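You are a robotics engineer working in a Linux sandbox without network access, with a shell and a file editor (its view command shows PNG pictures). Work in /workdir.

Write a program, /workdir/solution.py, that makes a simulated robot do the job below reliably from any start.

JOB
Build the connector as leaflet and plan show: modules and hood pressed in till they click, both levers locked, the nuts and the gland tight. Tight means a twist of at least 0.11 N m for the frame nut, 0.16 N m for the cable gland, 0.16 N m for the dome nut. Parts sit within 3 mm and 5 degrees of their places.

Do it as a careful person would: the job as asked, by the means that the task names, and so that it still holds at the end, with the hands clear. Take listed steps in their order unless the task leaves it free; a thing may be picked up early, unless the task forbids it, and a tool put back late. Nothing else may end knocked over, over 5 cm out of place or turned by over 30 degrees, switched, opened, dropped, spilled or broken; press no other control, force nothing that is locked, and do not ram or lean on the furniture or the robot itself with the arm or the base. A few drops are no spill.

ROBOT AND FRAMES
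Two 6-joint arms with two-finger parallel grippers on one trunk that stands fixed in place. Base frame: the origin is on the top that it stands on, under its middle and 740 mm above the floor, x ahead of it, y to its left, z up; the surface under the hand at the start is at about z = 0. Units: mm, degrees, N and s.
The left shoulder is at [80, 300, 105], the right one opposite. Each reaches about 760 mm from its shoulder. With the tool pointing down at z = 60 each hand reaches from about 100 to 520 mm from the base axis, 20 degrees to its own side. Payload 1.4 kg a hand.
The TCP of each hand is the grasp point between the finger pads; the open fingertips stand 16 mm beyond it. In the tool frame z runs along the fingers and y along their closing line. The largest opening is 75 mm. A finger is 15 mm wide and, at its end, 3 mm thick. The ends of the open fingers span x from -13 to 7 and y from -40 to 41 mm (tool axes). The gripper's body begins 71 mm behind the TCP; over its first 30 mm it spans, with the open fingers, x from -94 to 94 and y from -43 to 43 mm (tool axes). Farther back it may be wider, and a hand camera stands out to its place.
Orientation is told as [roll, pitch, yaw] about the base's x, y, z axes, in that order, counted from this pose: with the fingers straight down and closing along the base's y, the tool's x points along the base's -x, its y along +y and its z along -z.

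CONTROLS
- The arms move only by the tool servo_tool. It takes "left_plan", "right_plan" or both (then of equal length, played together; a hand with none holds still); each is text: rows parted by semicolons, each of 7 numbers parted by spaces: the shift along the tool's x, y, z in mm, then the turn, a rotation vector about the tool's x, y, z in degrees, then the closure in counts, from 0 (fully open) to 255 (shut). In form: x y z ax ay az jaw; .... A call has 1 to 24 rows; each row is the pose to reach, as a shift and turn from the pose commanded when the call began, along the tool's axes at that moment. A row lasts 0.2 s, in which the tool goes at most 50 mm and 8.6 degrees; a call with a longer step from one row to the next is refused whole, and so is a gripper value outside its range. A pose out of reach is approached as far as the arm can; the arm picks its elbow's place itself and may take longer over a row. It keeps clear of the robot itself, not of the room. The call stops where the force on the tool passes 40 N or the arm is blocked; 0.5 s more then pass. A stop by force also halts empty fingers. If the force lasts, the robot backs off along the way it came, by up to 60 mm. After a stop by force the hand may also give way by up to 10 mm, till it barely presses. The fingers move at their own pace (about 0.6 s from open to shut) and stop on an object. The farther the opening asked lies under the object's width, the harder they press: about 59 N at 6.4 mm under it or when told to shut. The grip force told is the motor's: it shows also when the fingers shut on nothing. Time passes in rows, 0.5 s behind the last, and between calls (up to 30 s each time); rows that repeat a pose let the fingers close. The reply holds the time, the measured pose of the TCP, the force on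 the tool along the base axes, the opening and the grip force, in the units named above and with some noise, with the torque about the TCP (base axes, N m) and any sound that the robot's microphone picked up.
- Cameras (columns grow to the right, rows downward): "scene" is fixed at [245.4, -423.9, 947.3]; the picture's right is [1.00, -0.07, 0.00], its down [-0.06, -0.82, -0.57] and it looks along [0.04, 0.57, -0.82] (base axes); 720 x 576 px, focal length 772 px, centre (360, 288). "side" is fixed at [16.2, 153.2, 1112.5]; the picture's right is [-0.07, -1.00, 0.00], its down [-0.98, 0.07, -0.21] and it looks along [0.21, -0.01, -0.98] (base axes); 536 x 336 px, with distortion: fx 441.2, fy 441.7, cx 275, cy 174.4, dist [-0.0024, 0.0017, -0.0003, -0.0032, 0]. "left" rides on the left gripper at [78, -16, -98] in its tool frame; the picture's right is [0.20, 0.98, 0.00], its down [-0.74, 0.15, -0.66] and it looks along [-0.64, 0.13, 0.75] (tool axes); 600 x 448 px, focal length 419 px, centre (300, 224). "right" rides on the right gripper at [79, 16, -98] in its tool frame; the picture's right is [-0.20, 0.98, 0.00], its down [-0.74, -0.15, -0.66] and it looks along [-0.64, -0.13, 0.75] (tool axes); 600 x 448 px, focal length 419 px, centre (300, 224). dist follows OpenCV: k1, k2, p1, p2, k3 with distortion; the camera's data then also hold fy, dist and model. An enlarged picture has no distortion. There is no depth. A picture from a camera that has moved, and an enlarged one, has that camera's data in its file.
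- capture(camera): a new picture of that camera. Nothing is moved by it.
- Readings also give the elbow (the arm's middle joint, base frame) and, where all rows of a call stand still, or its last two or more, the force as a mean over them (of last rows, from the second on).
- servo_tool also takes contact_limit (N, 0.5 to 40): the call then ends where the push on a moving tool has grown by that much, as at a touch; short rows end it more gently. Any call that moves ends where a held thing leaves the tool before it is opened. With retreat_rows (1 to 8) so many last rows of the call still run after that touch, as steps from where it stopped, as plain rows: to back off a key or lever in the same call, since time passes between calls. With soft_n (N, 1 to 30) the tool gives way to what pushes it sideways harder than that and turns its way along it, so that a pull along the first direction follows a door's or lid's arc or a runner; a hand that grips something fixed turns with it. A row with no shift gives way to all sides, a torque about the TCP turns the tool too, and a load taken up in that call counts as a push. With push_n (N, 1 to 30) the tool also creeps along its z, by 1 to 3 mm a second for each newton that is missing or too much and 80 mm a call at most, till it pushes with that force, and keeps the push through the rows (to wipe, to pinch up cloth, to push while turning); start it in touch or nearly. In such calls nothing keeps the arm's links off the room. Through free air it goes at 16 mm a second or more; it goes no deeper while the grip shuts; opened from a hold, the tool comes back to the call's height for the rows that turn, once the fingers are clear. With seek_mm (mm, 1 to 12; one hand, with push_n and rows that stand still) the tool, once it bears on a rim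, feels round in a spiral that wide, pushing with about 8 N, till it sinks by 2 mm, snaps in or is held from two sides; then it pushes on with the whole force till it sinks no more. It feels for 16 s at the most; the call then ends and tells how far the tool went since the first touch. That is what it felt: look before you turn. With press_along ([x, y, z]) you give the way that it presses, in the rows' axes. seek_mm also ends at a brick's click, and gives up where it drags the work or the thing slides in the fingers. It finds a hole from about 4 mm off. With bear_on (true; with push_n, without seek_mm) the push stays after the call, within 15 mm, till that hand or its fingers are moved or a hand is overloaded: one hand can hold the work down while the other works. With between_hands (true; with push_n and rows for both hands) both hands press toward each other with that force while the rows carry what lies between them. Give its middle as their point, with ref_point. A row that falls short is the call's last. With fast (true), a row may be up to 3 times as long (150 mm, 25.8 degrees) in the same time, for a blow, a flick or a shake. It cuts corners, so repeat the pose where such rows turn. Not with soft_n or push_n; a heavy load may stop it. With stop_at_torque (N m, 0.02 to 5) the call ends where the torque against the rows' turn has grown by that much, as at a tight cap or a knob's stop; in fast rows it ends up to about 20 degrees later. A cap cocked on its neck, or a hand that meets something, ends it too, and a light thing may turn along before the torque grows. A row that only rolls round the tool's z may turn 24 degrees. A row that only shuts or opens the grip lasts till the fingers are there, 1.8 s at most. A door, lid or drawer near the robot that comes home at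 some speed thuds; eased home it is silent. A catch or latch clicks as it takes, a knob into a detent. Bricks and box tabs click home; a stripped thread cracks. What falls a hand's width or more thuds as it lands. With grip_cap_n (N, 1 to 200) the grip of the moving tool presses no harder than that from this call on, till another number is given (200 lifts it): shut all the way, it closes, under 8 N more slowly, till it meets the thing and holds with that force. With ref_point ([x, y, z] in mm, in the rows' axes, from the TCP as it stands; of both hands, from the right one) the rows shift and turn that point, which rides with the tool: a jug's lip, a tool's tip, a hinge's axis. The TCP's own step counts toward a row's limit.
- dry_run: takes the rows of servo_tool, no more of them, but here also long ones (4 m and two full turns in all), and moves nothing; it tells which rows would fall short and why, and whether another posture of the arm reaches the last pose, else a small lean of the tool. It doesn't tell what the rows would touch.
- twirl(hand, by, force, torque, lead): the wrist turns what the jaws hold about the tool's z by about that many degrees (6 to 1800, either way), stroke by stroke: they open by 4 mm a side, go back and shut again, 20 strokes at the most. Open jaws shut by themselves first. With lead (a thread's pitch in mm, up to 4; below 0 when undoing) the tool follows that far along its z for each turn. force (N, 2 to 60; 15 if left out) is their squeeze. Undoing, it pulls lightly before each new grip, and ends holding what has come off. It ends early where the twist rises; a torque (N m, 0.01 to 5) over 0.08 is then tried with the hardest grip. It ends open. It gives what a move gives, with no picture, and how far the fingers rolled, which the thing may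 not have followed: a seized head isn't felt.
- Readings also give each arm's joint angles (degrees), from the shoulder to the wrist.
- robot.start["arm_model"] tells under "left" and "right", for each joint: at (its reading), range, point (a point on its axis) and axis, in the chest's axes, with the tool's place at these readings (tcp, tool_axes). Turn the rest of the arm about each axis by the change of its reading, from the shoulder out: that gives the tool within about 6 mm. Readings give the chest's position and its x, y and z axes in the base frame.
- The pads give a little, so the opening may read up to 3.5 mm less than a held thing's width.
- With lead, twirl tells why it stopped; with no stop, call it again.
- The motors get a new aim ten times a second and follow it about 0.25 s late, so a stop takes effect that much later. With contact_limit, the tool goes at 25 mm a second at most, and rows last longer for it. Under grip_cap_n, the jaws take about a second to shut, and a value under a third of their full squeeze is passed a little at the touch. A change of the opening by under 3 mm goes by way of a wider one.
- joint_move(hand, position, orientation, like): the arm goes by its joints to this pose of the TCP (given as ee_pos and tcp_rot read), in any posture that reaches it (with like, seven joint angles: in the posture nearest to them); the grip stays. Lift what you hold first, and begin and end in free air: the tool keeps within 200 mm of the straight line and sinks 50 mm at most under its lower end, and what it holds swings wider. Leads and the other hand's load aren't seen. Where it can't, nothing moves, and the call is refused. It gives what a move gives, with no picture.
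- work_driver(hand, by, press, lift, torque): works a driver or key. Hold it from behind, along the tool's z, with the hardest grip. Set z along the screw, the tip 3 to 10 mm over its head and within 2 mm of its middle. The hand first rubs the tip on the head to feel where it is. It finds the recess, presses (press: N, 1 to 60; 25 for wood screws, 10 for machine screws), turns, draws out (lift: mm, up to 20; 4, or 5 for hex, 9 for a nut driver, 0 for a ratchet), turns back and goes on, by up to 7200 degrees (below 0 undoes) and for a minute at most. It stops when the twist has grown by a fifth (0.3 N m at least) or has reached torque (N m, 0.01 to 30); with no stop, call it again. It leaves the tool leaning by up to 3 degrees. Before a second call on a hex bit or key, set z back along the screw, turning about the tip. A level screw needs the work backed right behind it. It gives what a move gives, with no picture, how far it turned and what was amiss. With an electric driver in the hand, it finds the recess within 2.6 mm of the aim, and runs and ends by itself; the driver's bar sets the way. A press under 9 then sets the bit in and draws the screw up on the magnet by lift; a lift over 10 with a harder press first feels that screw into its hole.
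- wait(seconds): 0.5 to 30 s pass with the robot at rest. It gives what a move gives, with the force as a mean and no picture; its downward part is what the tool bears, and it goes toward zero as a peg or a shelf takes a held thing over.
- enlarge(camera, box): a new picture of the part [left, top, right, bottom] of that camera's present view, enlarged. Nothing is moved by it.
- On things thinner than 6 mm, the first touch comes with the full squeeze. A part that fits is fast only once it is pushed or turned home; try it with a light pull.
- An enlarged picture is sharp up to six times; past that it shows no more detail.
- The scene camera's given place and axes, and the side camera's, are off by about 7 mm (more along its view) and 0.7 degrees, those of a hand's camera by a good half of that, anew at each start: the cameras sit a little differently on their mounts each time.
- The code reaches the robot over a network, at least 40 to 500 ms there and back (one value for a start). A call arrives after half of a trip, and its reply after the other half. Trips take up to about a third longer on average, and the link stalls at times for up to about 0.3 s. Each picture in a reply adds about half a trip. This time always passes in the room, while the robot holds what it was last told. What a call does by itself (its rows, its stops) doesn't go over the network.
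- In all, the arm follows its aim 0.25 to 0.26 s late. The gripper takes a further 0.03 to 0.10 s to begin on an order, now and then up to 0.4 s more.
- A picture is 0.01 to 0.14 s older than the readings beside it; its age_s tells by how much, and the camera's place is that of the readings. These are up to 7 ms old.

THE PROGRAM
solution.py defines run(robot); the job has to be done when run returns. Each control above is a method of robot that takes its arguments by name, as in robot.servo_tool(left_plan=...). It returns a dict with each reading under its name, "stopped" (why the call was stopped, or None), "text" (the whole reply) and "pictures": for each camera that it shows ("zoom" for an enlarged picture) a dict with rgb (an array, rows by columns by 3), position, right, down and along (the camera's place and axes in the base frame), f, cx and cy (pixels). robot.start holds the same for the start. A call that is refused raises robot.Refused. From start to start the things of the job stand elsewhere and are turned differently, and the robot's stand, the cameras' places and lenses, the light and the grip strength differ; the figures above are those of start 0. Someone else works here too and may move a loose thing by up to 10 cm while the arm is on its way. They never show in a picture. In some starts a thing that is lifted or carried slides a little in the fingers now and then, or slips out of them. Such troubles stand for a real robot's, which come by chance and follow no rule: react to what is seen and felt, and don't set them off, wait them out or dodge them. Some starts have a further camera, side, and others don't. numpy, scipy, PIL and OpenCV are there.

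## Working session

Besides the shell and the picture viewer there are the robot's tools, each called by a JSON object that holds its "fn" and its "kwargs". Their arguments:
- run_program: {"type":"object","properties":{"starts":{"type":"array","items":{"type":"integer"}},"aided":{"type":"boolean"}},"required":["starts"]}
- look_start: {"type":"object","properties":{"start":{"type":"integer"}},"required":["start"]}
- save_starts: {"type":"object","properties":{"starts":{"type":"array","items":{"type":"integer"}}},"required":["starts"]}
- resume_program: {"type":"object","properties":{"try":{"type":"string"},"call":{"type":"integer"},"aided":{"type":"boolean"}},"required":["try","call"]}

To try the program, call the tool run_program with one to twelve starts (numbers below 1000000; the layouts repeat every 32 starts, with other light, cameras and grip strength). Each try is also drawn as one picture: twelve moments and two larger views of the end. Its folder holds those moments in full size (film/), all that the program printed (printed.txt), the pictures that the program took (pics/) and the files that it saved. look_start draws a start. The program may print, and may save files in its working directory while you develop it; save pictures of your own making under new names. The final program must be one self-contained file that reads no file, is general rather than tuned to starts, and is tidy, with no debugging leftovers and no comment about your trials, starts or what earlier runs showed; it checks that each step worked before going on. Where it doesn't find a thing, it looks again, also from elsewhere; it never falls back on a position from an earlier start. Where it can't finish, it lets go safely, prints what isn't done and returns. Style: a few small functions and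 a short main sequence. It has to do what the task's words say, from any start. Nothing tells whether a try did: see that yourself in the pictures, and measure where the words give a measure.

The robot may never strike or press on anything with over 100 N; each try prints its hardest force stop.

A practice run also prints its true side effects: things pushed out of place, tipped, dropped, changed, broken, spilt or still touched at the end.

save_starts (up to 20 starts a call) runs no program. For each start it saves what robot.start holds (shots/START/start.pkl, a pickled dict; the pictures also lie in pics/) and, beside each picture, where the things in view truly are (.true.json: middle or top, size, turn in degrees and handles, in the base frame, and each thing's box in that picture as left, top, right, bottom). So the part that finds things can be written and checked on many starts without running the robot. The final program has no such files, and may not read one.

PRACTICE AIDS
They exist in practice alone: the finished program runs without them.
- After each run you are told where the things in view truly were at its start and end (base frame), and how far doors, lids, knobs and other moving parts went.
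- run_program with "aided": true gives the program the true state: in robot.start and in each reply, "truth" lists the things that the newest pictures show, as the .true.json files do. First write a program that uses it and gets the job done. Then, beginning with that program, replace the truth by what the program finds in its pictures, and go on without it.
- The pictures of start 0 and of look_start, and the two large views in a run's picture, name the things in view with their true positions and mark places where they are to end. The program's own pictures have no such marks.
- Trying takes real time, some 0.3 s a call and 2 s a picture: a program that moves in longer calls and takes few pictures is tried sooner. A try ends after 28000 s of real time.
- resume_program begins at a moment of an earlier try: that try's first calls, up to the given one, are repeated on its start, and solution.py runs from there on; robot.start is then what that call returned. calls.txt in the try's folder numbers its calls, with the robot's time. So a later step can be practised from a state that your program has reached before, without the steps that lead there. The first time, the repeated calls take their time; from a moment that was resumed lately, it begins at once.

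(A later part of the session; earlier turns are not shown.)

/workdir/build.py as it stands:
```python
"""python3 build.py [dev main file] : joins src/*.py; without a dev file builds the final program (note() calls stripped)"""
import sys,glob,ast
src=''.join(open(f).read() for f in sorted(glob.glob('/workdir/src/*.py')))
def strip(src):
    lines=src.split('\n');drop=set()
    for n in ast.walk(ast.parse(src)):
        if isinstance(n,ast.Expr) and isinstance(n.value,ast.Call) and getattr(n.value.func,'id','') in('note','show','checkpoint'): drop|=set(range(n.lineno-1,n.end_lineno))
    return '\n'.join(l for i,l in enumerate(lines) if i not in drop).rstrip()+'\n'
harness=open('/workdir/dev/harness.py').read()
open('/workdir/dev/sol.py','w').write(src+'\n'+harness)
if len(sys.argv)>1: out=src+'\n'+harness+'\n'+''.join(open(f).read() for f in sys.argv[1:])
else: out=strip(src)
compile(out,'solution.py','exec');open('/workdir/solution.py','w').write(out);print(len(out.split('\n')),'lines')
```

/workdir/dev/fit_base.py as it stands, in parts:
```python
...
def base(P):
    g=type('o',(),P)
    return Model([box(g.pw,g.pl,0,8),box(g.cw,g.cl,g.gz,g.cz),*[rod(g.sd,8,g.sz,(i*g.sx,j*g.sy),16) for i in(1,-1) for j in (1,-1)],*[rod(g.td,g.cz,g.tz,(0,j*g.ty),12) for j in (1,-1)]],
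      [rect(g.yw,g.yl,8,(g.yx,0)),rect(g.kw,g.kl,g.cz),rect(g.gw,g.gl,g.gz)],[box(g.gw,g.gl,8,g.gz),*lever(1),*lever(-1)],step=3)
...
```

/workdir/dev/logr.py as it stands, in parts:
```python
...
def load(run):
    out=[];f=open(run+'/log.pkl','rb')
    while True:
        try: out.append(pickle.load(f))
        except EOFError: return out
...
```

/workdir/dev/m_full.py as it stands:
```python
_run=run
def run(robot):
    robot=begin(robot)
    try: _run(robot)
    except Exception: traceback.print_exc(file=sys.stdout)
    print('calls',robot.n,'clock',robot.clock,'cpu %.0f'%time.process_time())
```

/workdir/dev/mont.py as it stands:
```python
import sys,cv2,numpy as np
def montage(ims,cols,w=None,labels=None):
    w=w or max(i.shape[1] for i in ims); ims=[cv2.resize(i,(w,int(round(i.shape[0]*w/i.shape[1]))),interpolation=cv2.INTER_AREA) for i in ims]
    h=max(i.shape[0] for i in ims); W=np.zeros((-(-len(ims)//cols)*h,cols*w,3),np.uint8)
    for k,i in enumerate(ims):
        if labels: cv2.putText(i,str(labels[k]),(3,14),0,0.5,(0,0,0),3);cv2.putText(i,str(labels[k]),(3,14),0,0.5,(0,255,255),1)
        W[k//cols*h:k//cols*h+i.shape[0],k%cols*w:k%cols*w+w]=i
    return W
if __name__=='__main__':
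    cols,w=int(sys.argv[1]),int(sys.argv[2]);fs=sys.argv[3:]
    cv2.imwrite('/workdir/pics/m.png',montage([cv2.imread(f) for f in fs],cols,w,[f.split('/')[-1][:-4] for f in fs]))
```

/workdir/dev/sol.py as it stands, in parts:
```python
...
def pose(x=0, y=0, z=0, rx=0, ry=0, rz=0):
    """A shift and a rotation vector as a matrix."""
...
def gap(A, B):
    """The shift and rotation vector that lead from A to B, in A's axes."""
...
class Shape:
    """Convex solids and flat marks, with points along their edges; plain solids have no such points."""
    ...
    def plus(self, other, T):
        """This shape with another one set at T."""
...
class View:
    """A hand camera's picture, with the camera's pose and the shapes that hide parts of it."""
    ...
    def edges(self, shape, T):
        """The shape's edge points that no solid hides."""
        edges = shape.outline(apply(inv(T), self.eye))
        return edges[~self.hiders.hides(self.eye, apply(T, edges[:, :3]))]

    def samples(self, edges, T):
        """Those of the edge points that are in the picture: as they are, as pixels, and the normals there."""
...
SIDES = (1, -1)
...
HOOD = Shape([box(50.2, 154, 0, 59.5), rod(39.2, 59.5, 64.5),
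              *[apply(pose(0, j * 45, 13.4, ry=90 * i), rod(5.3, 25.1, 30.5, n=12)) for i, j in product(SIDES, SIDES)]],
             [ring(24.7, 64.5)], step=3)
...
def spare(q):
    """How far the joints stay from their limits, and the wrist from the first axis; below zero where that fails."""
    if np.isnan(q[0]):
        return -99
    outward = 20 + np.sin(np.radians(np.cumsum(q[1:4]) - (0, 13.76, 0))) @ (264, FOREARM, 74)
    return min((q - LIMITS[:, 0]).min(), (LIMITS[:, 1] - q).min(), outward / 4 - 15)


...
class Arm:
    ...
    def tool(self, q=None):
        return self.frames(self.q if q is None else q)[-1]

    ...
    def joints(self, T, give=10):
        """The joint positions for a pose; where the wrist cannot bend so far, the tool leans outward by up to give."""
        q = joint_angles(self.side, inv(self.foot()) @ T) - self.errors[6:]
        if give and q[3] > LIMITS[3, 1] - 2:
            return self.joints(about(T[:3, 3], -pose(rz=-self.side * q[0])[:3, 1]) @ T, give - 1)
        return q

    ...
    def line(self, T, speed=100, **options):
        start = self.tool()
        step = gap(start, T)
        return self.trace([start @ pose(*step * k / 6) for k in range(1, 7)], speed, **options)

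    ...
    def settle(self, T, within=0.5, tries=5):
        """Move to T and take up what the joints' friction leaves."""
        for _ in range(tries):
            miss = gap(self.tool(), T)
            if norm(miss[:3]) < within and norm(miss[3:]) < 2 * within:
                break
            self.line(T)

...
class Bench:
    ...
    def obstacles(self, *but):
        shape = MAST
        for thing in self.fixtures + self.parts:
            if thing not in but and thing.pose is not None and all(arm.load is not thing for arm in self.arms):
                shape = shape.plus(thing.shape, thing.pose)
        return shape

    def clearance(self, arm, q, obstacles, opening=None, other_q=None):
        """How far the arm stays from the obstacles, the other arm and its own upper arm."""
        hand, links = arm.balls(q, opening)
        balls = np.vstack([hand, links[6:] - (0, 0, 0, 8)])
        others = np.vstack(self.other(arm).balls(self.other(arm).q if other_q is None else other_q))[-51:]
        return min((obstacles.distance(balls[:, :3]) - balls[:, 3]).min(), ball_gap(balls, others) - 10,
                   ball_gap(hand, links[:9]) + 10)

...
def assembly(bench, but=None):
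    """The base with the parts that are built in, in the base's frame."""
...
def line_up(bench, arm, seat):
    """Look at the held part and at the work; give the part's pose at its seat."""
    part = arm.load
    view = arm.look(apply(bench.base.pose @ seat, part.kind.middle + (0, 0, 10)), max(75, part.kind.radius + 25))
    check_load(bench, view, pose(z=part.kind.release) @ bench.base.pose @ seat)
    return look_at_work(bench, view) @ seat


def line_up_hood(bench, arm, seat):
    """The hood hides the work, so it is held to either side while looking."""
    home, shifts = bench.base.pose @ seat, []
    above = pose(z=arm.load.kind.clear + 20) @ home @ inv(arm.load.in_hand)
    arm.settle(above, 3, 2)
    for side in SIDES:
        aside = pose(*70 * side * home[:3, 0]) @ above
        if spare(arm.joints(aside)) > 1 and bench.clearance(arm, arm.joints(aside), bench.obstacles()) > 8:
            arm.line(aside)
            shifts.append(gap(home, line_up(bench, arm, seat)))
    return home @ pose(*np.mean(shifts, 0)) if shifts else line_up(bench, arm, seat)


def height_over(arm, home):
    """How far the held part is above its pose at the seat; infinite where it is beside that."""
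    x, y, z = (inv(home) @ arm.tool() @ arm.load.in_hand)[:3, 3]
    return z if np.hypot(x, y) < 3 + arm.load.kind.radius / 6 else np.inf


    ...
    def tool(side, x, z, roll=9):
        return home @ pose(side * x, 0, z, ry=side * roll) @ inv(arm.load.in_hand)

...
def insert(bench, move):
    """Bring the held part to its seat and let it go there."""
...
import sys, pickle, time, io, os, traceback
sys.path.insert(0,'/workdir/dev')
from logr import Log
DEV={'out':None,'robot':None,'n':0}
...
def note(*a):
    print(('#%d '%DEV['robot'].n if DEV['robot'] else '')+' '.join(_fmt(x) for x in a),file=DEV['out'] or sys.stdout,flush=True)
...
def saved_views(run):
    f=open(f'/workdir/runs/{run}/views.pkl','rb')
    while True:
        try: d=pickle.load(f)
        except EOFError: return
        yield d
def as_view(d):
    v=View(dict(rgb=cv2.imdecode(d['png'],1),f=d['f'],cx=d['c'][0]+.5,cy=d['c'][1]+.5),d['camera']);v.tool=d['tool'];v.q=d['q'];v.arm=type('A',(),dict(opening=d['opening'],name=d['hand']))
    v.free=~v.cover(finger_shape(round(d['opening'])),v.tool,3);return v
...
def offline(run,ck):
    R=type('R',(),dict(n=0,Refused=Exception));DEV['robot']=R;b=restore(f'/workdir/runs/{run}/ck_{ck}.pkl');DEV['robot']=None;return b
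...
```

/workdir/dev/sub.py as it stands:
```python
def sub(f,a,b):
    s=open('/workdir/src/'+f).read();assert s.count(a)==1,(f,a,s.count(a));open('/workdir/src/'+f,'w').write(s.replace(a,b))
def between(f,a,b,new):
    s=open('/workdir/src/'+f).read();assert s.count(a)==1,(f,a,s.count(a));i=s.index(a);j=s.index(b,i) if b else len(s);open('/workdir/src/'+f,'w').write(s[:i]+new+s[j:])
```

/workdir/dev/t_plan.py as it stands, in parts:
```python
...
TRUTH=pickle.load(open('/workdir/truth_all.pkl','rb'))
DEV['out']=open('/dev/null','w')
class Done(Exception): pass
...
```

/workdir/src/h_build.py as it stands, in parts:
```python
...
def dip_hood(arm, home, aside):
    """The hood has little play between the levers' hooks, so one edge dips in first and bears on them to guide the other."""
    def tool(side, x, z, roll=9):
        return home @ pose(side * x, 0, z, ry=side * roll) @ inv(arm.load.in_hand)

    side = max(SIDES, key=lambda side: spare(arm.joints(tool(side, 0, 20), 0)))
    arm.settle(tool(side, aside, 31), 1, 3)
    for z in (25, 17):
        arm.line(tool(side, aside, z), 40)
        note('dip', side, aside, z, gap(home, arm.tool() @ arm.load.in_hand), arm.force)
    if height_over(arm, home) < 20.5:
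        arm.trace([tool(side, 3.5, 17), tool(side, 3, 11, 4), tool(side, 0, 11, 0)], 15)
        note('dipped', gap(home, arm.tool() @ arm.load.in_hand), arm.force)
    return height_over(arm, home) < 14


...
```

```bash
cd /workdir && python3 dev/mont.py 3 560 runs/054_start170/s0743_work.jpg runs/054_start170/s0745_work.jpg runs/054_start170/s0773_work.jpg runs/054_start170/s0743_load.jpg runs/054_start170/s0745_load.jpg runs/054_start170/s0773_load.jpg; for r in runs/05[01]_*; do echo $r; grep -A1 "load hood" $r/dbg.txt | grep work | cut -c1-90; done
```

```text
runs/050_start160
#799 work 0.67 [0.73 -0.58 -0.67 0.02 0.02 -0.09]
#801 work 0.63 [0.68 0.54 -0.72 0.12 -0.05 0.32]
runs/050_start161
#742 work 0.60 [1.12 0.73 0.66 -0.00 0.05 0.20]
#744 work 0.80 [0.98 -0.74 -0.87 0.00 0.02 0.02]
runs/050_start164
#730 work 0.61 [-0.45 2.21 0.78 0.04 0.11 0.13]
#732 work 0.66 [-0.08 1.02 0.46 0.00 0.05 -0.15]
runs/050_start166
#795 work 0.58 [-0.08 1.24 -0.17 0.04 -0.08 0.33]
#797 work 0.68 [0.14 0.47 0.18 0.02 0.01 -0.09]
runs/050_start167
#772 work 0.56 [-0.26 0.41 -0.46 -0.00 0.00 -0.00]
#774 work 0.56 [-0.50 0.68 -0.59 0.01 0.06 -0.01]
runs/050_start174
#761 work 0.59 [1.69 1.47 -0.35 -0.01 0.12 0.13]
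#763 work 0.65 [1.37 0.07 -0.08 -0.01 0.03 -0.12]
runs/051_start162
#719 work 0.62 [-0.14 1.28 0.39 -0.00 -0.01 -0.05]
#721 work 0.59 [-0.36 -1.08 0.04 0.00 -0.00 0.00]
runs/051_start170
#742 work 0.60 [-0.58 0.44 -0.57 0.01 -0.03 0.16]
#744 work 0.52 [-0.41 0.16 -0.22 -0.00 -0.00 0.00]
#783 work 0.60 [-0.93 0.18 -0.41 0.01 -0.01 0.16]
#785 work 0 [0.00 0.00 0.00 0.00 0.00 0.00]
#811 work 0.63 [-1.78 1.64 0.21 -0.01 -0.01 -0.00]
runs/051_start171
#799 work 0.59 [0.35 -0.03 -0.14 0.03 0.03 -0.13]
#801 work 0.63 [0.21 1.52 0.06 -0.00 0.00 0.02]
runs/051_start173
#774 work 0.66 [-0.24 0.24 -0.68 0.02 0.01 0.00]
#776 work 0.60 [-0.59 1.49 -0.20 0.03 0.01 0.36]
runs/051_start176
#717 work 0.61 [-0.92 2.65 -0.03 0.01 -0.06 -0.07]
#719 work 0.72 [-0.88 1.51 0.43 0.02 -0.00 -0.35]
runs/051_start177
#719 work 0.64 [0.15 0.92 0.31 0.01 -0.04 0.18]
#721 work 0.75 [-0.92 -1.11 -0.85 -0.00 0.00 -0.03]
```

View /workdir/pics/m.png

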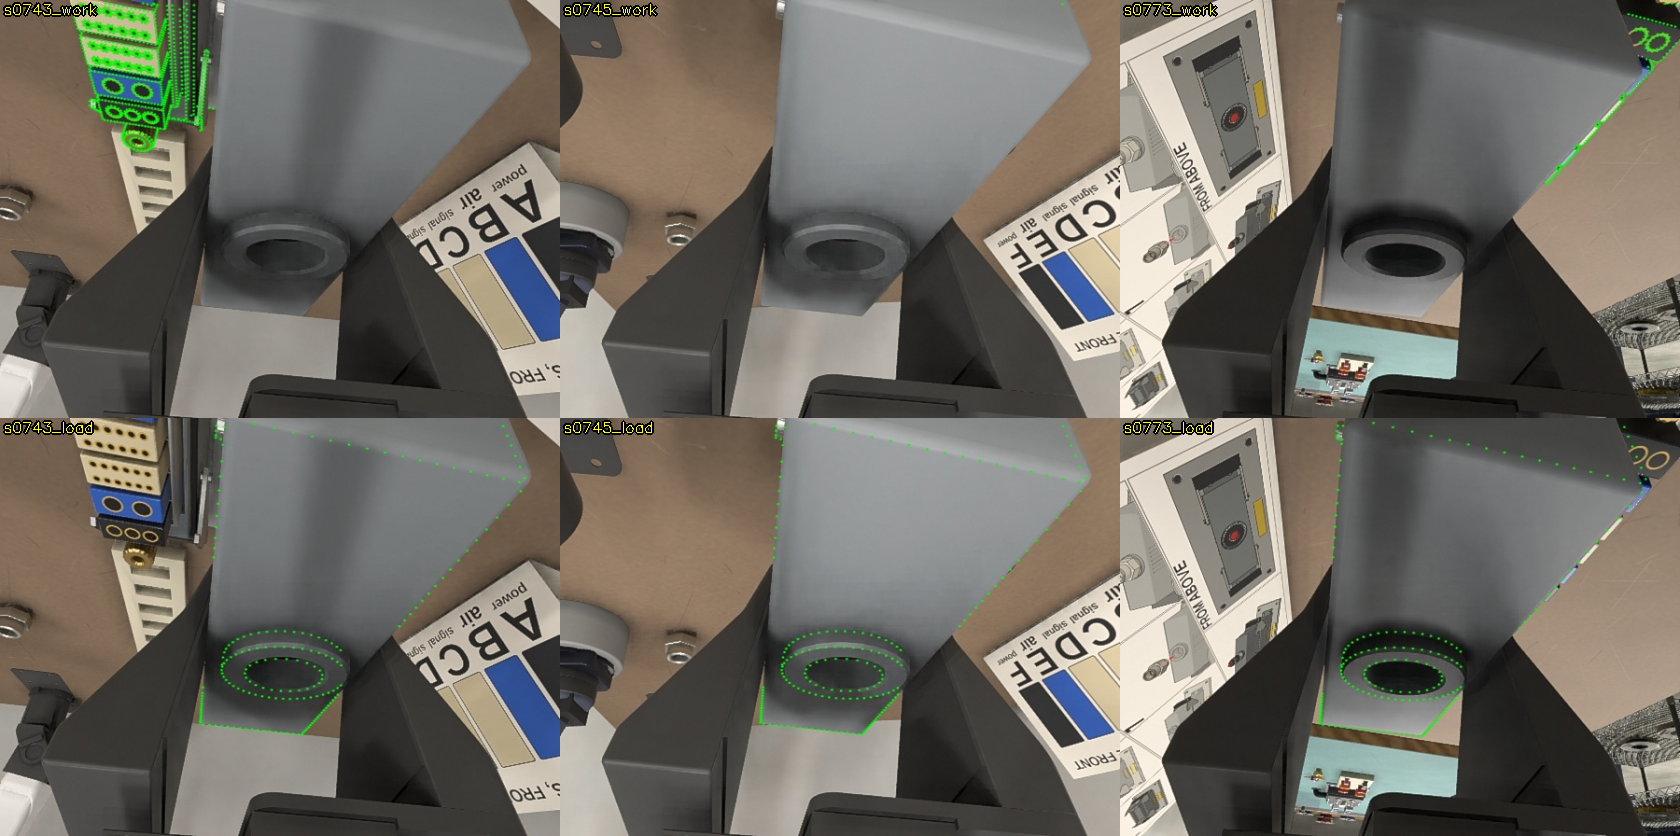

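```bash
cd /workdir && python3 - <<'EOF'
import sys;sys.path.insert(0,'dev')
from sub import *
between('h_build.py','def line_up_hood(bench','def height_over(arm','''def shows_work(bench, arm, T):
    """Whether the tool can go to T, and its camera see enough of the work past the held part from there."""
    q, work = arm.joints(T), bench.base.pose
    if spare(q) < 1 or bench.clearance(arm, q, bench.obstacles()) < 8:
        return False
    view = View(arm.lens, arm.tool(q) @ arm.mount)
    view.hiders = Shape().plus(arm.load.shape, arm.tool(q) @ arm.load.in_hand)
    note('shows', len(view.samples(view.edges(assembly(bench), work), work)[0]))
    return len(view.samples(view.edges(assembly(bench), work), work)[0]) > 300


def line_up_hood(bench, arm, seat):
    """The hood hides the work, so it is held to either side while looking."""
    home, shifts = bench.base.pose @ seat, []
    above = pose(z=arm.load.kind.clear + 20) @ home @ inv(arm.load.in_hand)
    arm.settle(above, 3, 2)
    for side in SIDES:
        asides = (pose(*by * side * home[:3, 0]) @ above for by in (70, 85, 100, 55))
        aside = next((T for T in asides if shows_work(bench, arm, T)), None)
        if aside is not None:
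            arm.line(aside)
            shifts.append(gap(home, line_up(bench, arm, seat)))
    return home @ pose(*np.mean(shifts, 0)) if shifts else line_up(bench, arm, seat)


''')
EOF
python3 build.py dev/m_full.py
cat > /tmp/sw.py <<'EOF'
import sys,glob,os;sys.path.insert(0,'/workdir/dev')
from sol import *
DEV['out']=open('/dev/null','w')
for r in sorted(glob.glob('/workdir/runs/05[014]_*')):
    run=os.path.basename(r)
    b=offline('051_start170' if run.startswith('054') else run,'11')
    vs=list(saved_views(run));out=[]
    for a,c in zip(vs,vs[1:]):
        if a['name']=='load' and c['name']=='work' and abs(a['opening']-50.5)<2:
            v=as_view(c);v.hiders=Shape().plus(HOOD,a['poses'][0]);w=b.base.pose
            out.append(len(v.samples(v.edges(assembly(b),w),w)[0]))
    print(run,out)
EOF
python3 /tmp/sw.py
```

```text
2095 lines
050_start160 [397, 1199]
050_start161 [1264, 159]
050_start164 [1412, 1148]
050_start166 [1333, 337]
050_start167 [43, 1041]
050_start174 [1314, 678]
051_start162 [994, 13]
051_start170 [1116, 13, 1185, 9, 111]
051_start171 [1065, 44]
051_start173 [612, 1269]
051_start176 [1387, 323]
051_start177 [887, 84]
054_start170 [1190, 1, 120]
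```

```bash
cd /workdir && python3 - <<'EOF'
import sys;sys.path.insert(0,'dev')
from sub import *
sub('h_build.py',"work)[0]) > 300","work)[0]) > 500")
sub('h_build.py',"(70, 85, 100, 55)","(70, 85, 100, 115, 55)")
sub('h_build.py',"tool(side, 3, 11, 4), tool(side, 0, 11, 0)]","tool(side, 3.5, 11, 4), tool(side, 2, 11, 0)]")
EOF
python3 dev/res.py 051_start170 11 12
```

```text
2099 lines
051_start170 720
```

{"fn": "resume_program", "kwargs": {"try": "051_start170", "call": 720, "aided": true}}

```text
start 170: the program ran to its end; ended at 1249 s after 41 calls; force stops 0; side effects: none; picture: runs/055_start170/film.png
truly, at the start (base frame, mm): module frame middle [130.0, 450.0, 11.0], turned -36.0 degrees; sealing bung middle [443.0, -82.0, 20.0], turned 70.0 degrees; frame nut middle [375.0, 489.0, 13.0], turned -97.0 degrees; frame nut middle [389.0, 329.0, 13.0], turned 26.0 degrees; power module middle [488.0, 260.0, 18.0], turned -58.0 degrees; air module middle [386.0, 382.0, 18.0], turned 140.0 degrees; signal module middle [329.0, 6.0, 18.0], turned -125.0 degrees; signal module middle [208.0, 217.0, 18.0], turned -158.0 degrees; air module middle [382.0, 275.0, 18.0], turned -128.0 degrees; power module middle [437.0, 70.0, 18.0], turned 68.0 degrees; connector hood middle [314.0, 727.0, 33.0], turned 90.0 degrees; cable gland middle [102.0, -18.0, 16.0], turned 111.0 degrees; dome nut middle [402.0, 150.0, 11.0], turned 82.0 degrees; left locking lever middle [283.0, 379.0, 41.0], turned to 35.0 degrees (shut 0.0, open 35.0); right locking lever middle [283.0, 201.0, 41.0], turned to 35.0 degrees (shut 0.0, open 35.0); leaflet middle [540.0, 524.0, 133.0], turned -89.0 degrees
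truly, at the end (base frame, mm): module frame middle [283.0, 290.0, 67.0], turned 90.0 degrees; sealing bung middle [443.0, -82.0, 20.0], turned 70.0 degrees; frame nut middle [283.0, 227.0, 83.0], turned -172.0 degrees; frame nut middle [283.0, 354.0, 83.0], turned -34.0 degrees; power module middle [283.0, 332.0, 78.0], turned 90.0 degrees; air module middle [283.0, 265.0, 78.0], turned 91.0 degrees; air module middle [283.0, 315.0, 78.0], turned -90.0 degrees; connector hood middle [283.0, 290.0, 91.0], turned -90.0 degrees; cable gland middle [102.0, -18.0, 16.0], turned 111.0 degrees; dome nut middle [402.0, 150.0, 11.0], turned 82.0 degrees
truly, parts that move: left locking lever turns from 0 (shut) to 35 (open) degrees: 35 at the start, 35 to 35 on the way, 35 at the end; right locking lever turns from 0 (shut) to 35 (open) degrees: 35 at the start, 35 to 35 on the way, 35 at the end
built
calls 761 clock 1249.3 cpu 6
```

```bash
cd /workdir && grep -n -E "dip|lower|seek|work|load|shows|TROUBLE|pressed" runs/055_start170/dbg.txt | cut -c1-200 | head -50
```

```text
27:#744 shows 1173
29:#746 load hood 0.40 [-0.21 -0.17 -0.12 0.05 0.04 0.01] 51.10
30:#746 work 0.60 [-0.86 1.18 -0.32 -0.00 -0.01 0.19]
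31:#746 shows 0
32:#746 shows 0
39:#752 dip -1 -1.50 25 [1.78 -0.27 26.2 0.05 -9.17 -0.14] [1.80 -0.10 -1.90]
41:#753 dip -1 -1.50 17 [1.46 -0.31 17.2 -0.03 -8.97 0.00] [0.30 -0.60 -2.20]
43:#754 dipped [0.58 -0.13 10.4 -0.11 -0.88 -0.19] [-3.10 1.10 -2.80]
45:#755 lower 5.00 6.58 [1.26 0.79 6.58 -0.11 -0.12 0.06] [-0.10 -0.60 -2.40]
47:#756 lower -1.00 -0.01 [0.92 -0.87 -0.01 -0.31 -0.22 -0.01] [-0.10 -0.80 -0.50]
50:#759 work 0.72 [-0.57 0.63 -0.15 0.00 -0.00 0.05]
```

```bash
cd /workdir && python3 build.py dev/m_full.py && rm -rf src_056 && cp -r src src_056
```

```text
2095 lines
```

{"fn": "run_program", "kwargs": {"starts": [178,179,181,182,183,184], "aided": true}}

```text
start 178: the program ran to its end; ended at 1656 s after 1091 calls; force stops 0; side effects: none; picture: runs/056_start178/film.png
truly, at the start (base frame, mm): module frame middle [205.0, 425.0, 11.0], turned -87.0 degrees; sealing bung middle [361.0, 165.0, 20.0], turned 64.0 degrees; frame nut middle [121.0, 258.0, 13.0], turned 78.0 degrees; frame nut middle [302.0, 509.0, 13.0], turned -100.0 degrees; power module middle [392.0, -44.0, 18.0], turned -112.0 degrees; air module middle [358.0, -198.0, 18.0], turned -52.0 degrees; signal module middle [453.0, -100.0, 18.0], turned -27.0 degrees; signal module middle [333.0, -69.0, 18.0], turned -98.0 degrees; air module middle [386.0, 45.0, 18.0], turned 9.0 degrees; power module middle [156.0, 53.0, 18.0], turned 141.0 degrees; connector hood middle [332.0, 321.0, 33.0], turned 104.0 degrees; cable gland middle [152.0, -88.0, 16.0], turned -172.0 degrees; dome nut middle [388.0, -274.0, 11.0], turned 65.0 degrees; leaflet middle [567.0, 257.0, 133.0], turned -101.0 degrees; left locking lever middle [283.0, 179.0, 41.0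], turned to 35.0 degrees (shut 0.0, open 35.0); module holder middle [263.0, -165.0, 9.0], turned -90.0 degrees
truly, at the end (base frame, mm): module frame middle [283.0, 90.0, 67.0], turned 90.0 degrees; sealing bung middle [283.0, 90.0, 145.0], turned 123.0 degrees; frame nut middle [283.0, 154.0, 83.0], turned 174.0 degrees; frame nut middle [283.0, 27.0, 83.0], turned 136.0 degrees; power module middle [283.0, 48.0, 78.0], turned -90.0 degrees; air module middle [283.0, 65.0, 78.0], turned 90.0 degrees; signal module middle [283.0, 82.0, 78.0], turned -90.0 degrees; signal module middle [283.0, 99.0, 78.0], turned -90.0 degrees; air module middle [283.0, 116.0, 78.0], turned -90.0 degrees; power module middle [283.0, 133.0, 78.0], turned 90.0 degrees; connector hood middle [283.0, 90.0, 91.0], turned 90.0 degrees; cable gland middle [283.0, 90.0, 131.0], turned -120.0 degrees; dome nut middle [283.0, 90.0, 146.0], turned 126.0 degrees; leaflet middle [567.0, 257.0, 133.0], turned -101.0 degrees
truly, parts that move: left locking lever turns from 0 (shut) to 35 (open) degrees: 35 at the start, -0 to 35 on the way, -0 at the end; right locking lever turns from 0 (shut) to 35 (open) degrees: 35 at the start, -0 to 35 on the way, 0 at the end
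Trouble: the frame nut does not go in
The connector is built.
calls 1091 clock 1655.9 cpu 213

start 179: the program ran to its end; ended at 1006 s after 572 calls; force stops 0; side effects: none; picture: runs/056_start179/film.png
truly, at the start (base frame, mm): module frame middle [249.0, 567.0, 11.0], turned -110.0 degrees; sealing bung middle [438.0, 186.0, 20.0], turned 170.0 degrees; frame nut middle [279.0, 677.0, 13.0], turned 45.0 degrees; frame nut middle [132.0, 429.0, 13.0], turned -37.0 degrees; power module middle [76.0, 32.0, 18.0], turned 12.0 degrees; air module middle [432.0, 260.0, 18.0], turned 174.0 degrees; signal module middle [298.0, -141.0, 18.0], turned 49.0 degrees; signal module middle [148.0, 250.0, 18.0], turned 61.0 degrees; air module middle [387.0, -116.0, 18.0], turned -140.0 degrees; power module middle [195.0, 177.0, 18.0], turned 70.0 degrees; connector hood middle [375.0, 522.0, 33.0], turned -82.0 degrees; cable gland middle [434.0, 392.0, 16.0], turned 2.0 degrees; dome nut middle [420.0, 19.0, 11.0], turned -104.0 degrees; left locking lever middle [283.0, 379.0, 41.0], turned to 35.0 degrees (shut 0.0, open 35.0); right locking lever middle [283.0, 201.0, 41.0], turned to 35.0 degrees (shut 0.0, open 35.0); leaflet middle [590.0, 459.0, 133.0], turned -93.0 degrees
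truly, at the end (base frame, mm): module frame middle [283.0, 290.0, 67.0], turned 90.0 degrees; sealing bung middle [438.0, 186.0, 20.0], turned 170.0 degrees; frame nut middle [283.0, 227.0, 83.0], turned -86.0 degrees; frame nut middle [283.0, 354.0, 83.0], turned -174.0 degrees; power module middle [76.0, 32.0, 18.0], turned 12.0 degrees; air module middle [283.0, 316.0, 78.0], turned 90.0 degrees; signal module middle [298.0, -141.0, 18.0], turned 49.0 degrees; signal module middle [148.0, 250.0, 18.0], turned 61.0 degrees; air module middle [387.0, -116.0, 18.0], turned -140.0 degrees; power module middle [283.0, 333.0, 78.0], turned -90.0 degrees; connector hood middle [375.0, 522.0, 33.0], turned -82.0 degrees; cable gland middle [434.0, 392.0, 16.0], turned 2.0 degrees; dome nut middle [420.0, 19.0, 11.0], turned -104.0 degrees
truly, parts that move: left locking lever turns from 0 (shut) to 35 (open) degrees: 35 at the start, 35 to 35 on the way, 35 at the end; right locking lever turns from 0 (shut) to 35 (open) degrees: 35 at the start, 35 to 35 on the way, 35 at the end
Trouble: the signal module cannot be got at
Trouble: the signal module cannot be got at
Trouble: the signal module cannot be got at
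Trouble: the signal module cannot be got at
Trouble: the signal module cannot be got at
Trouble: the signal module cannot be got at
Trouble: the signal module cannot be got at
Not done, as the signal module cannot be got at: module C, module D, module E, module F, hood, left lever, right lever, gland, bung, dome nut.
calls 572 clock 1006.4 cpu 165

start 181: the program ran to its end; ended at 1655 s after 1031 calls; force stops 0; side effects: none; picture: runs/056_start181/film.png
truly, at the start (base frame, mm): module frame middle [273.0, 398.0, 11.0], turned 166.0 degrees; sealing bung middle [288.0, -255.0, 20.0], turned -45.0 degrees; frame nut middle [219.0, 309.0, 13.0], turned -166.0 degrees; frame nut middle [242.0, 555.0, 13.0], turned -22.0 degrees; power module middle [382.0, 35.0, 18.0], turned 105.0 degrees; air module middle [376.0, -194.0, 18.0], turned 81.0 degrees; signal module middle [408.0, -253.0, 18.0], turned 49.0 degrees; signal module middle [380.0, -100.0, 18.0], turned 175.0 degrees; air module middle [363.0, -17.0, 18.0], turned 90.0 degrees; power module middle [200.0, -101.0, 18.0], turned -176.0 degrees; connector hood middle [463.0, 587.0, 33.0], turned 35.0 degrees; cable gland middle [144.0, 30.0, 16.0], turned 22.0 degrees; dome nut middle [235.0, -288.0, 11.0], turned 26.0 degrees; left locking lever middle [283.0, 229.0, 41.0], turned to 35.0 degrees (shut 0.0, open 35.0); leaflet middle [580.0, 289.0, 133.0], turned -90.0 degrees; module holder middle [263.0, -115.0, 9.0], turned -90.0 degrees
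truly, at the end (base frame, mm): module frame middle [283.0, 140.0, 67.0], turned 90.0 degrees; sealing bung middle [283.0, 140.0, 145.0], turned 72.0 degrees; frame nut middle [283.0, 204.0, 83.0], turned 89.0 degrees; frame nut middle [283.0, 76.0, 83.0], turned 175.0 degrees; air module middle [283.0, 115.0, 78.0], turned 90.0 degrees; signal module middle [283.0, 132.0, 78.0], turned 90.0 degrees; signal module middle [283.0, 149.0, 78.0], turned 90.0 degrees; air module middle [283.0, 166.0, 78.0], turned 91.0 degrees; power module middle [283.0, 98.0, 78.0], turned 90.0 degrees; connector hood middle [283.0, 140.0, 91.0], turned -90.0 degrees; cable gland middle [283.0, 140.0, 131.0], turned 30.0 degrees; dome nut middle [283.0, 140.0, 146.0], turned 159.0 degrees; leaflet middle [580.0, 289.0, 133.0], turned -90.0 degrees
truly, parts that move: left locking lever turns from 0 (shut) to 35 (open) degrees: 35 at the start, -0 to 35 on the way, 0 at the end; right locking lever turns from 0 (shut) to 35 (open) degrees: 35 at the start, -0 to 35 on the way, 0 at the end
Trouble: the gland is not where it was
The connector is built.
calls 1031 clock 1654.8 cpu 164

start 182: the program ran to its end; ended at 1922 s after 996 calls; force stops 0; side effects: none; picture: runs/056_start182/film.png
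truly, at the start (base frame, mm): module frame middle [172.0, 45.0, 11.0], turned 92.0 degrees; sealing bung middle [129.0, -194.0, 20.0], turned -51.0 degrees; frame nut middle [147.0, 198.0, 13.0], turned 126.0 degrees; frame nut middle [198.0, -188.0, 13.0], turned 48.0 degrees; power module middle [369.0, -573.0, 18.0], turned 172.0 degrees; air module middle [439.0, -224.0, 18.0], turned 68.0 degrees; signal module middle [379.0, -219.0, 18.0], turned -42.0 degrees; signal module middle [325.0, -171.0, 26.0], turned -26.0 degrees; air module middle [347.0, -437.0, 18.0], turned 171.0 degrees; power module middle [181.0, -143.0, 18.0], turned 156.0 degrees; connector hood middle [399.0, 41.0, 33.0], turned 60.0 degrees; cable gland middle [402.0, -162.0, 16.0], turned 0.0 degrees; dome nut middle [165.0, -468.0, 11.0], turned -36.0 degrees; right locking lever middle [283.0, -299.0, 41.0], turned to 35.0 degrees (shut 0.0, open 35.0); left locking lever middle [283.0, -121.0, 41.0], turned to 35.0 degrees (shut 0.0, open 35.0); module plan middle [580.0, -446.0, 89.0], turned -75.0 degrees
truly, at the end (base frame, mm): module frame middle [283.0, -210.0, 67.0], turned 90.0 degrees; sealing bung middle [283.0, -210.0, 145.0], turned -16.0 degrees; frame nut middle [283.0, -273.0, 83.0], turned 32.0 degrees; frame nut middle [283.0, -146.0, 83.0], turned -98.0 degrees; power module middle [283.0, -168.0, 78.0], turned -90.0 degrees; air module middle [283.0, -236.0, 78.0], turned 90.0 degrees; signal module middle [283.0, -202.0, 78.0], turned 90.0 degrees; signal module middle [283.0, -219.0, 78.0], turned 91.0 degrees; air module middle [283.0, -185.0, 78.0], turned -90.0 degrees; power module middle [283.0, -253.0, 78.0], turned 90.0 degrees; connector hood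 middle [283.0, -210.0, 91.0], turned 90.0 degrees; cable gland middle [283.0, -210.0, 131.0], turned -59.0 degrees; dome nut middle [283.0, -210.0, 146.0], turned 18.0 degrees
truly, parts that move: right locking lever turns from 0 (shut) to 35 (open) degrees: 35 at the start, -0 to 35 on the way, -0 at the end; left locking lever turns from 0 (shut) to 35 (open) degrees: 35 at the start, -0 to 35 on the way, 0 at the end
The connector is built.
calls 996 clock 1922.0 cpu 186

start 183: the program ran to its end; ended at 1478 s after 966 calls; force stops 0; side effects: none; picture: runs/056_start183/film.png
truly, at the start (base frame, mm): module frame middle [394.0, 678.0, 11.0], turned -113.0 degrees; sealing bung middle [179.0, 3.0, 20.0], turned 173.0 degrees; frame nut middle [378.0, 322.0, 13.0], turned -89.0 degrees; frame nut middle [153.0, 661.0, 13.0], turned 23.0 degrees; power module middle [376.0, 125.0, 18.0], turned -162.0 degrees; air module middle [383.0, -106.0, 18.0], turned -104.0 degrees; signal module middle [342.0, -51.0, 18.0], turned 59.0 degrees; signal module middle [42.0, -151.0, 18.0], turned 157.0 degrees; air module middle [115.0, 77.0, 18.0], turned 174.0 degrees; power module middle [367.0, 253.0, 18.0], turned 179.0 degrees; connector hood middle [170.0, 426.0, 33.0], turned -171.0 degrees; cable gland middle [378.0, 40.0, 16.0], turned 12.0 degrees; dome nut middle [165.0, 103.0, 11.0], turned -122.0 degrees; left locking lever middle [283.0, 279.0, 41.0], turned to 35.0 degrees (shut 0.0, open 35.0); leaflet middle [564.0, 335.0, 133.0], turned -74.0 degrees; right locking lever middle [283.0, 101.0, 41.0], turned to 35.0 degrees (shut 0.0, open 35.0)
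truly, at the end (base frame, mm): module frame middle [283.0, 190.0, 67.0], turned 90.0 degrees; sealing bung middle [283.0, 190.0, 145.0], turned -156.0 degrees; frame nut middle [283.0, 254.0, 83.0], turned -138.0 degrees; frame nut middle [283.0, 127.0, 83.0], turned -92.0 degrees; air module middle [283.0, 165.0, 78.0], turned -90.0 degrees; signal module middle [283.0, 199.0, 78.0], turned 90.0 degrees; signal module middle [283.0, 182.0, 78.0], turned 91.0 degrees; air module middle [283.0, 216.0, 78.0], turned 90.0 degrees; power module middle [283.0, 233.0, 78.0], turned 90.0 degrees; connector hood middle [283.0, 190.0, 91.0], turned 90.0 degrees; cable gland middle [283.0, 190.0, 131.0], turned -1.0 degrees; dome nut middle [283.0, 190.0, 146.0], turned -82.0 degrees; leaflet middle [564.0, 335.0, 133.0], turned -74.0 degrees
truly, parts that move: left locking lever turns from 0 (shut) to 35 (open) degrees: 35 at the start, -0 to 35 on the way, 0 at the end; right locking lever turns from 0 (shut) to 35 (open) degrees: 35 at the start, -0 to 35 on the way, 0 at the end
The connector is built.
calls 966 clock 1478.2 cpu 153

start 184: the program ran to its end; ended at 1370 s after 724 calls; force stops 0; side effects: none; picture: runs/056_start184/film.png
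truly, at the start (base frame, mm): module frame middle [115.0, -10.0, 11.0], turned -115.0 degrees; sealing bung middle [110.0, -153.0, 20.0], turned 140.0 degrees; frame nut middle [248.0, 104.0, 13.0], turned -120.0 degrees; frame nut middle [209.0, 299.0, 13.0], turned -22.0 degrees; power module middle [354.0, -421.0, 18.0], turned -5.0 degrees; air module middle [392.0, -23.0, 18.0], turned 3.0 degrees; signal module middle [195.0, -514.0, 18.0], turned 81.0 degrees; signal module middle [119.0, -381.0, 18.0], turned 95.0 degrees; air module middle [153.0, -330.0, 18.0], turned -26.0 degrees; power module middle [494.0, -163.0, 18.0], turned -107.0 degrees; connector hood middle [331.0, 144.0, 33.0], turned 103.0 degrees; cable gland middle [375.0, -340.0, 16.0], turned -79.0 degrees; dome nut middle [428.0, -135.0, 11.0], turned 2.0 degrees; right locking lever middle [283.0, -199.0, 41.0], turned to 35.0 degrees (shut 0.0, open 35.0); module holder middle [263.0, -365.0, 9.0], turned -90.0 degrees; module plan middle [600.0, -348.0, 89.0], turned -110.0 degrees
truly, at the end (base frame, mm): module frame middle [283.0, -110.0, 67.0], turned -90.0 degrees; sealing bung middle [110.0, -153.0, 20.0], turned 140.0 degrees; frame nut middle [283.0, -46.0, 83.0], turned -168.0 degrees; frame nut middle [283.0, -173.0, 83.0], turned -179.0 degrees; power module middle [354.0, -421.0, 18.0], turned -5.0 degrees; air module middle [283.0, -136.0, 78.0], turned 90.0 degrees; signal module middle [195.0, -514.0, 18.0], turned 81.0 degrees; signal module middle [121.0, -385.0, 18.0], turned 76.0 degrees; air module middle [153.0, -330.0, 18.0], turned -26.0 degrees; power module middle [283.0, -153.0, 78.0], turned -90.0 degrees; connector hood middle [331.0, 144.0, 33.0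], turned 103.0 degrees; cable gland middle [375.0, -340.0, 16.0], turned -79.0 degrees; dome nut middle [428.0, -135.0, 11.0], turned 2.0 degrees
truly, parts that move: right locking lever turns from 0 (shut) to 35 (open) degrees: 35 at the start, 35 to 35 on the way, 35 at the end; left locking lever turns from 0 (shut) to 35 (open) degrees: 35 at the start, 35 to 35 on the way, 35 at the end
Trouble: it found no way there; nothing moved
Trouble: it found no way there; nothing moved
Trouble: the signal module cannot be got at
Trouble: the signal module was missed
Trouble: the signal module was missed
Trouble: the signal module was missed
Trouble: the signal module was missed
Not done, as the signal module was missed: module D, module C, module B, module A, hood, left lever, right lever, gland, bung, dome nut.
calls 724 clock 1369.6 cpu 177
```

```bash
cd /workdir && cat src/e_bench.py
```

```text
# ---------------------------------------------------------------- the bench: what stands where, and free ways

RAISED = np.array([0, 5, 75, 87, 90, 0.0])
PARKED = np.array([0, -12, 62, 45, 90, 0.0])
UNSURVEYED = Shape(plain=[box(2000, 2000, 0, 80), np.r_[rect(400, 1400, 0, (340, 0)), rect(300, 1400, 285, (390, 0))]])


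class Thing:
    def __init__(self, name, shape, place):
        self.name, self.shape, self.pose = name, shape, place


class Part(Thing):
    """A part of the job; its pose is None while it is not known where it lies."""

    def __init__(self, kind, place=None):
        super().__init__(kind.name, kind.shape, place)
        self.kind = kind
        self.last = None  # where it was before it got lost
        self.in_hand = None  # its pose in the tool's frame while it is held
        self.taken = None  # the tool's pose at which it was picked up
        self.seat = None  # its pose in the base's frame once it is built in


class Bench:
    def __init__(self, robot):
        self.robot = robot
        self.arms = [Arm(robot, 'left'), Arm(robot, 'right')]
        self.busy = None  # the arm that is at work
        self.table, self.base, self.holder, self.unsurveyed = Thing('table', TABLE, pose()), None, None, None
        self.fixtures = [self.table]  # the things that are not to be moved
        self.parts = []  # the parts of the job, wherever they are
        self.raised = {1: 0, -1: 0}  # how far the left lever and the right one are raised
        self.shunned = []  # the arms and their postures at which the present step has failed
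        self.barred = []  # those that the robot does not permit
        self.random = np.random.default_rng(0)

    def other(self, arm):
        return self.arms[arm is self.arms[0]]

    def able(self):
        """The arms that could be calibrated."""
        return [arm for arm in self.arms if arm.table is not None]

    def nearest(self):
        """The arm that stands nearest to the base."""
        return max(self.able(), key=lambda arm: arm.side * self.base.pose[1, 3])

    def heard(self, sound):
        return any(sound in arm.sounds for arm in self.arms)

    def listen(self):
        """Forget the sounds that were heard so far."""
        for arm in self.arms:
            arm.sounds = ''

    def obstacles(self, *but):
        shape = MAST
        for thing in self.fixtures + self.parts:
            if thing not in but and thing.pose is not None and all(arm.load is not thing for arm in self.arms):
                shape = shape.plus(thing.shape, thing.pose)
        return shape

    def clearance(self, arm, q, obstacles, opening=None, other_q=None):
        """How far the arm stays from the obstacles, the other arm and its own upper arm."""
        hand, links = arm.balls(q, opening)
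        balls = np.vstack([hand, links[6:] - (0, 0, 0, 8)])
        others = np.vstack(self.other(arm).balls(self.other(arm).q if other_q is None else other_q))[-51:]
        return min((obstacles.distance(balls[:, :3]) - balls[:, 3]).min(), ball_gap(balls, others) - 10,
                   ball_gap(hand, links[:9]) + 10)

    def way(self, arm, goal, margin=24):
        """Corners of a way by the joints to the goal that keeps the margin, but near its ends; or None."""
        obstacles = self.obstacles()

        def room(q):
            free = self.clearance(arm, q, obstacles)
            if arm.load:
                corners = apply(arm.tool(q) @ arm.load.in_hand, np.vstack(arm.load.shape.solids))
                free = min(free, obstacles.distance(corners).min())
            return free

        def passable(a, b):
            count = int(np.abs((b - a) / [1.5, 2, 2, 3, 4, 5]).max()) + 2
            for q in self.random.permutation(np.linspace(a, b, count)):
                need = min(margin, *(free - 1 + 0.3 * norm(q - end) for end, free in ends))
                if spare(q) < min(0, spare(arm.q)) or room(q) < need:
                    return False
            return True

        def exits(q):
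            """Ways out of a place: straight up where that is free, and on by raising the arm or else anyhow."""
            high = arm.joints(pose(z=50) @ arm.tool(q))
            stem = [q, high] if spare(high) > 0 and passable(q, high) else [q]
            ups = stem[-1] + np.outer((0, 6, 12, 20, 30, 45), (0, -1, -0.3, 0, 0, 0))
            ways = [[*stem, up] for up in ups if passable(stem[-1], up)]
            if len(ways) < 4:
                ways += [[q, on] for on in self.random.normal(q, 20, (40, 6)) if room(on) > room(q) and passable(q, on)]
            return [[q]] + ways

        if spare(goal) < min(0, spare(arm.q)):
            return None
        ends = [(q, room(q)) for q in (arm.q, goal)]
        for corners in chain([[goal]], low_ways(arm, goal) if arm.load else ()):
            if min(map(spare, corners)) > -99 and all(map(passable, [arm.q, *corners], corners)):
                return corners
        outs, ins = exits(arm.q), exits(goal)
        for k in range(120):
            out, back = (ways[min(k, len(ways) - 1) if k < 8 else self.random.integers(len(ways))] for ways in (outs, ins))
            via = [(out[-1] + back[-1] + 2 * RAISED) / 4 + self.random.normal(0, 20, 6)] if k >= 8 else []
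            stops = [out[-1], *via, back[-1]]
            if all(passable(a, b) for a, b in zip(stops, stops[1:])):
                return [*out[1:], *via, *back[::-1]]

    def go(self, arm, goal):
        for _ in range(3):
            margin, corners = 24, self.way(arm, goal)
            while corners is None and margin > 4:
                margin /= 1.9
                corners = self.way(arm, goal, margin)
            if corners is None:
                break
            sag, speed = (arm.lag() * (0, 1, 1, 1, 0, 0), 60 + 4 * margin) if arm.load else (0, 60 + 7 * margin)
            if arm.follow(np.add(corners, sag), speed) and norm(gap(arm.tool(), arm.tool(goal))) < 20:
                return
            if arm.stopped:
                raise Trouble(f'the {arm.name} arm was stopped on its way')
            arm.anchor()
        raise Trouble(f'no free way for the {arm.name} arm')

    def permits(self, arm, T):
        """Ask whether the robot, which guards against hitting itself, lets the tool come to T and a little farther in."""
        inward = unit(arm.foot()[:3, 3] + (60, 300 * arm.side, 0) - T[:3, 3])
        corners = [arm.aim, *(self.way(arm, arm.joints(T @ pose(z=-HOVER)), 3) or []), arm.joints(pose(*6 * inward) @ T)]
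        path = np.vstack([np.linspace(a, b, 24 // len(corners) + 1)[1:] for a, b in zip(corners, corners[1:])])
        text = self.robot.dry_run(**arm.plan(path))['text']
        note('permits', len(corners), text[:150])
        if f' {len(path)} (' in text:
            self.barred.append((arm, arm.joints(T)))
        return f' {len(path)} (' not in text

    def call_up(self, arm):
        """Get the other arm out of this one's way."""
        self.busy = arm
        if np.abs(self.other(arm).q - PARKED).max() > 5:
            self.go(self.other(arm), PARKED)

    def viewpoints(self, arm, target, distances, slants=(0, 20, 40)):
        """Joint positions, free of obstacles, from which the camera sees the target past the fingers."""
        obstacles, aim = self.obstacles(), pose(rx=-12) @ inv(arm.mount)
        for distance, slant in product(distances, slants):
            for azimuth, roll in product(range(0, 360, 45 if slant else 360), range(0, 360, 30)):
                eye = pose(*target, rz=azimuth) @ pose(ry=slant) @ pose(z=distance, rz=roll) @ DOWN
                q = arm.joints(eye @ aim, 0)
                if spare(q) > 3 and self.clearance(arm, q, obstacles, other_q=PARKED) > 25:
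                    yield q


def low_ways(arm, goal):
    """Ways that keep a load near the table, the lowest first: up to a level, across in a bow and down."""
    for level, bow in product((0, 130, 170, 210, 250), (0, -60, 60, -120)):
        corners = []
        for share in np.linspace(0, 1, 5):
            q = arm.q + share * (goal - arm.q)
            outward = pose(rz=-arm.side * q[0])[:2, 0] * bow * math.sin(math.pi * share)
            corners.append(arm.joints(pose(*outward, max(0, level - arm.tool(q)[2, 3])) @ arm.tool(q), 25))
        yield [*corners, goal]


def ball_gap(a, b):
    return (cdist(a[:, :3], b[:, :3]) - a[:, 3:] - b[:, 3]).min()


# ---------------------------------------------------------------- finding the base and calibrating on it

def blobs(mask, least):
    """The middles of a mask's patches, the largest first."""
    _, _, stats, middles = cv2.connectedComponentsWithStats(mask.astype(np.uint8))
    return [middles[k] for k in 1 + np.argsort(-stats[1:, 4]) if stats[k, 4] >= least]


def best_fit(view, shape, guesses, reach, sigmas, keep=3):
    """Slide each guess, fit the most likely ones and give the best as (pose, share, information)."""
    slid = sorted((view.slide(shape, T, reach) for T in guesses), key=lambda found: -found[0])
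    fits = [view.fit(shape, T, leeway(sigmas, T), (8, 6, 4, 3, 3, 2, 2)) for _, T in slid[:keep]]
    return max(fits, key=lambda fit: fit[1], default=(None, 0, None))


def spot_base(view):
    """The base's pose, if its yellow strip leads to a good fit."""
    r, g, b = np.moveaxis(view.rgb.astype(float), 2, 0)
    for middle in blobs((g > 1.7 * b + 15) & (g > 0.7 * r) & (r > g) & view.free, 80)[:4]:
        guesses = [pose(*view.ground(middle, 8)[:2], rz=yaw) @ pose(43) for yaw in range(-90, 91, 5)]
        T, share, _ = best_fit(view, BASE, guesses, 24, (20, 20, 20, 4, 4, 4), keep=5)
        note('base?', share, T[:3, 3], heading(T))
        if share > 0.5 and abs(T[2, 3]) < 45 and T[2, 2] > 0.97:
            return T


def find_base(bench):
    """Sweep both cameras over the middle of the table; the arms turn inward only, as a wall may be near."""
    for reach, turn, arm in product((5, 18, -8), (0, 25, 50), bench.arms):
        bench.call_up(arm)
        bench.go(arm, np.array([turn, reach, 83 - 0.7 * reach, 87, 58, 90]))
        T = spot_base(arm.look())
        if T is not None:
            return arm, T
    raise Trouble('the base was not found')


def varied(positions, count):
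    """So many of the joint positions, as unlike each other as can be."""
    scaled = np.array(positions) / [25, 15, 15, 25, 20, 60]
    chosen = [0]
    while len(chosen) < min(count, len(positions)):
        chosen.append(cdist(scaled, scaled[chosen]).min(1).argmax())
    return [positions[k] for k in chosen]


def adjust(arms, marks, sightings):
    """Find the arms' errors and the marks' places that agree best with all sightings of the marks."""
    count = len(ERRORS)
    for _ in range(6):
        A = np.diag(1 / np.r_[ERRORS, ERRORS, [30] * 3 * len(marks)] ** 2)
        b = -A @ np.r_[arms[0].errors, arms[1].errors, np.zeros(3 * len(marks))]
        for arm, q, mark, seen, info in sightings:
            camera = arm.tool(q) @ arm.mount
            miss, J = gap(camera, mark.pose @ inv(seen)), np.zeros((6, len(b)))
            J[:, count * arms.index(arm):][:, :count] = arm.effects(q)
            J[:, 2 * count + 3 * marks.index(mark):][:, :3] = -carry(inv(camera) @ mark.pose)[:, [0, 1, 5]]
            weighted = J.T @ info / np.sqrt(1 + miss @ info @ miss / 9)
            A, b = A + weighted @ J, b + weighted @ miss
        step = np.linalg.solve(A, b)
        for arm, change in zip(arms, step[:2 * count].reshape(2, -1)):
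            arm.errors = arm.errors + change
        for mark, (x, y, yaw) in zip(marks, step[2 * count:].reshape(-1, 3)):
            mark.pose = mark.pose @ pose(x, y, rz=yaw)


def sighting(view, mark, guess, reach):
    """Measure a mark from a view: where it lies before the camera, and how that is to be weighed."""
    guesses = [guess @ pose(rz=yaw) for yaw in (-6, -3, 0, 3, 6)]
    T, share, info = best_fit(view, mark.shape, guesses, reach, (reach, reach, reach, 4, 4, 4))
    note('sighting', view.arm.name, mark.name, view.q, share, T is not None and gap(guess, T))
    if share < 0.45:
        return []
    seen = inv(view.camera) @ T
    spread = carry(seen) @ inv(0.05 * info + leeway([30] * 6)) @ carry(seen).T + np.diag([0.5] * 3 + [0.15] * 3) ** 2
    return [(view.arm, view.q, mark, seen, inv(spread))]


def tour(bench, arm, marks):
    """Pictures of the marks from postures of the arm that are as unlike each other as can be."""
    bench.call_up(arm)
    for distances, slants in (((260, 350, 440), (0, 25, 45)), ((400, 500, 600), (45, 55, 65))):
        stands = [q for mark in marks for q in bench.viewpoints(arm, mark.pose[:3, 3], distances, slants)]
        if len(stands) > 30:
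            break
    stands = varied([arm.q] + stands, 10)[1:]
    while stands:
        stands.sort(key=lambda q: np.abs(q - arm.q).max())
        corners = bench.way(arm, stands.pop(0))
        if corners and arm.follow(corners):
            yield arm.look()


def calibrate(bench):
    """Find the base, then look at it and at the holder beside it with each arm; give the pictures taken."""
    for arm in bench.arms:
        for turn in (0, 25, 50):
            bench.go(arm, RAISED + (turn, 0, 0, 0, 0, turn))
            if arm.fit_mount():
                break
        arm.set_jaws(0)
    first, seen = find_base(bench)
    bench.base = Thing('base', base_shape(), upright(seen))
    bench.holder = Thing('holder', HOLDER, bench.base.pose @ pose(-20, -255, rz=90))
    bench.unsurveyed = Thing('unsurveyed', UNSURVEYED, bench.base.pose)
    marks, around = [bench.base, bench.holder], [Thing('walls', WALLS, bench.base.pose), bench.unsurveyed]
    bench.fixtures += marks + around
    views, sightings = [], sighting(first.look(), bench.base, seen, 10)
    for arm in (first, bench.other(first)):
        for view in tour(bench, arm, marks):
            show('cal', view)
            views.append(view)
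            reach = 20 if sum(s[0] is arm for s in sightings) > 3 else 55
            for mark in marks:
                if len(view.samples(view.edges(mark.shape, mark.pose), mark.pose)[0]) > 130:
                    sightings += sighting(view, mark, mark.pose, reach)
            adjust(bench.arms, marks, sightings)
            for thing in around:
                thing.pose = bench.base.pose
        if sum(s[0] is arm for s in sightings) > 4:
            arm.table = table_shade([view for view in views if view.arm is arm])
        note('calibrated', arm.name, sum(s[0] is arm for s in sightings), arm.errors, bench.base.pose[:3, 3])
    for view in views:
        view.camera = view.arm.tool(view.q) @ view.arm.mount
    return [view for view in views if view.arm in bench.able()]
```

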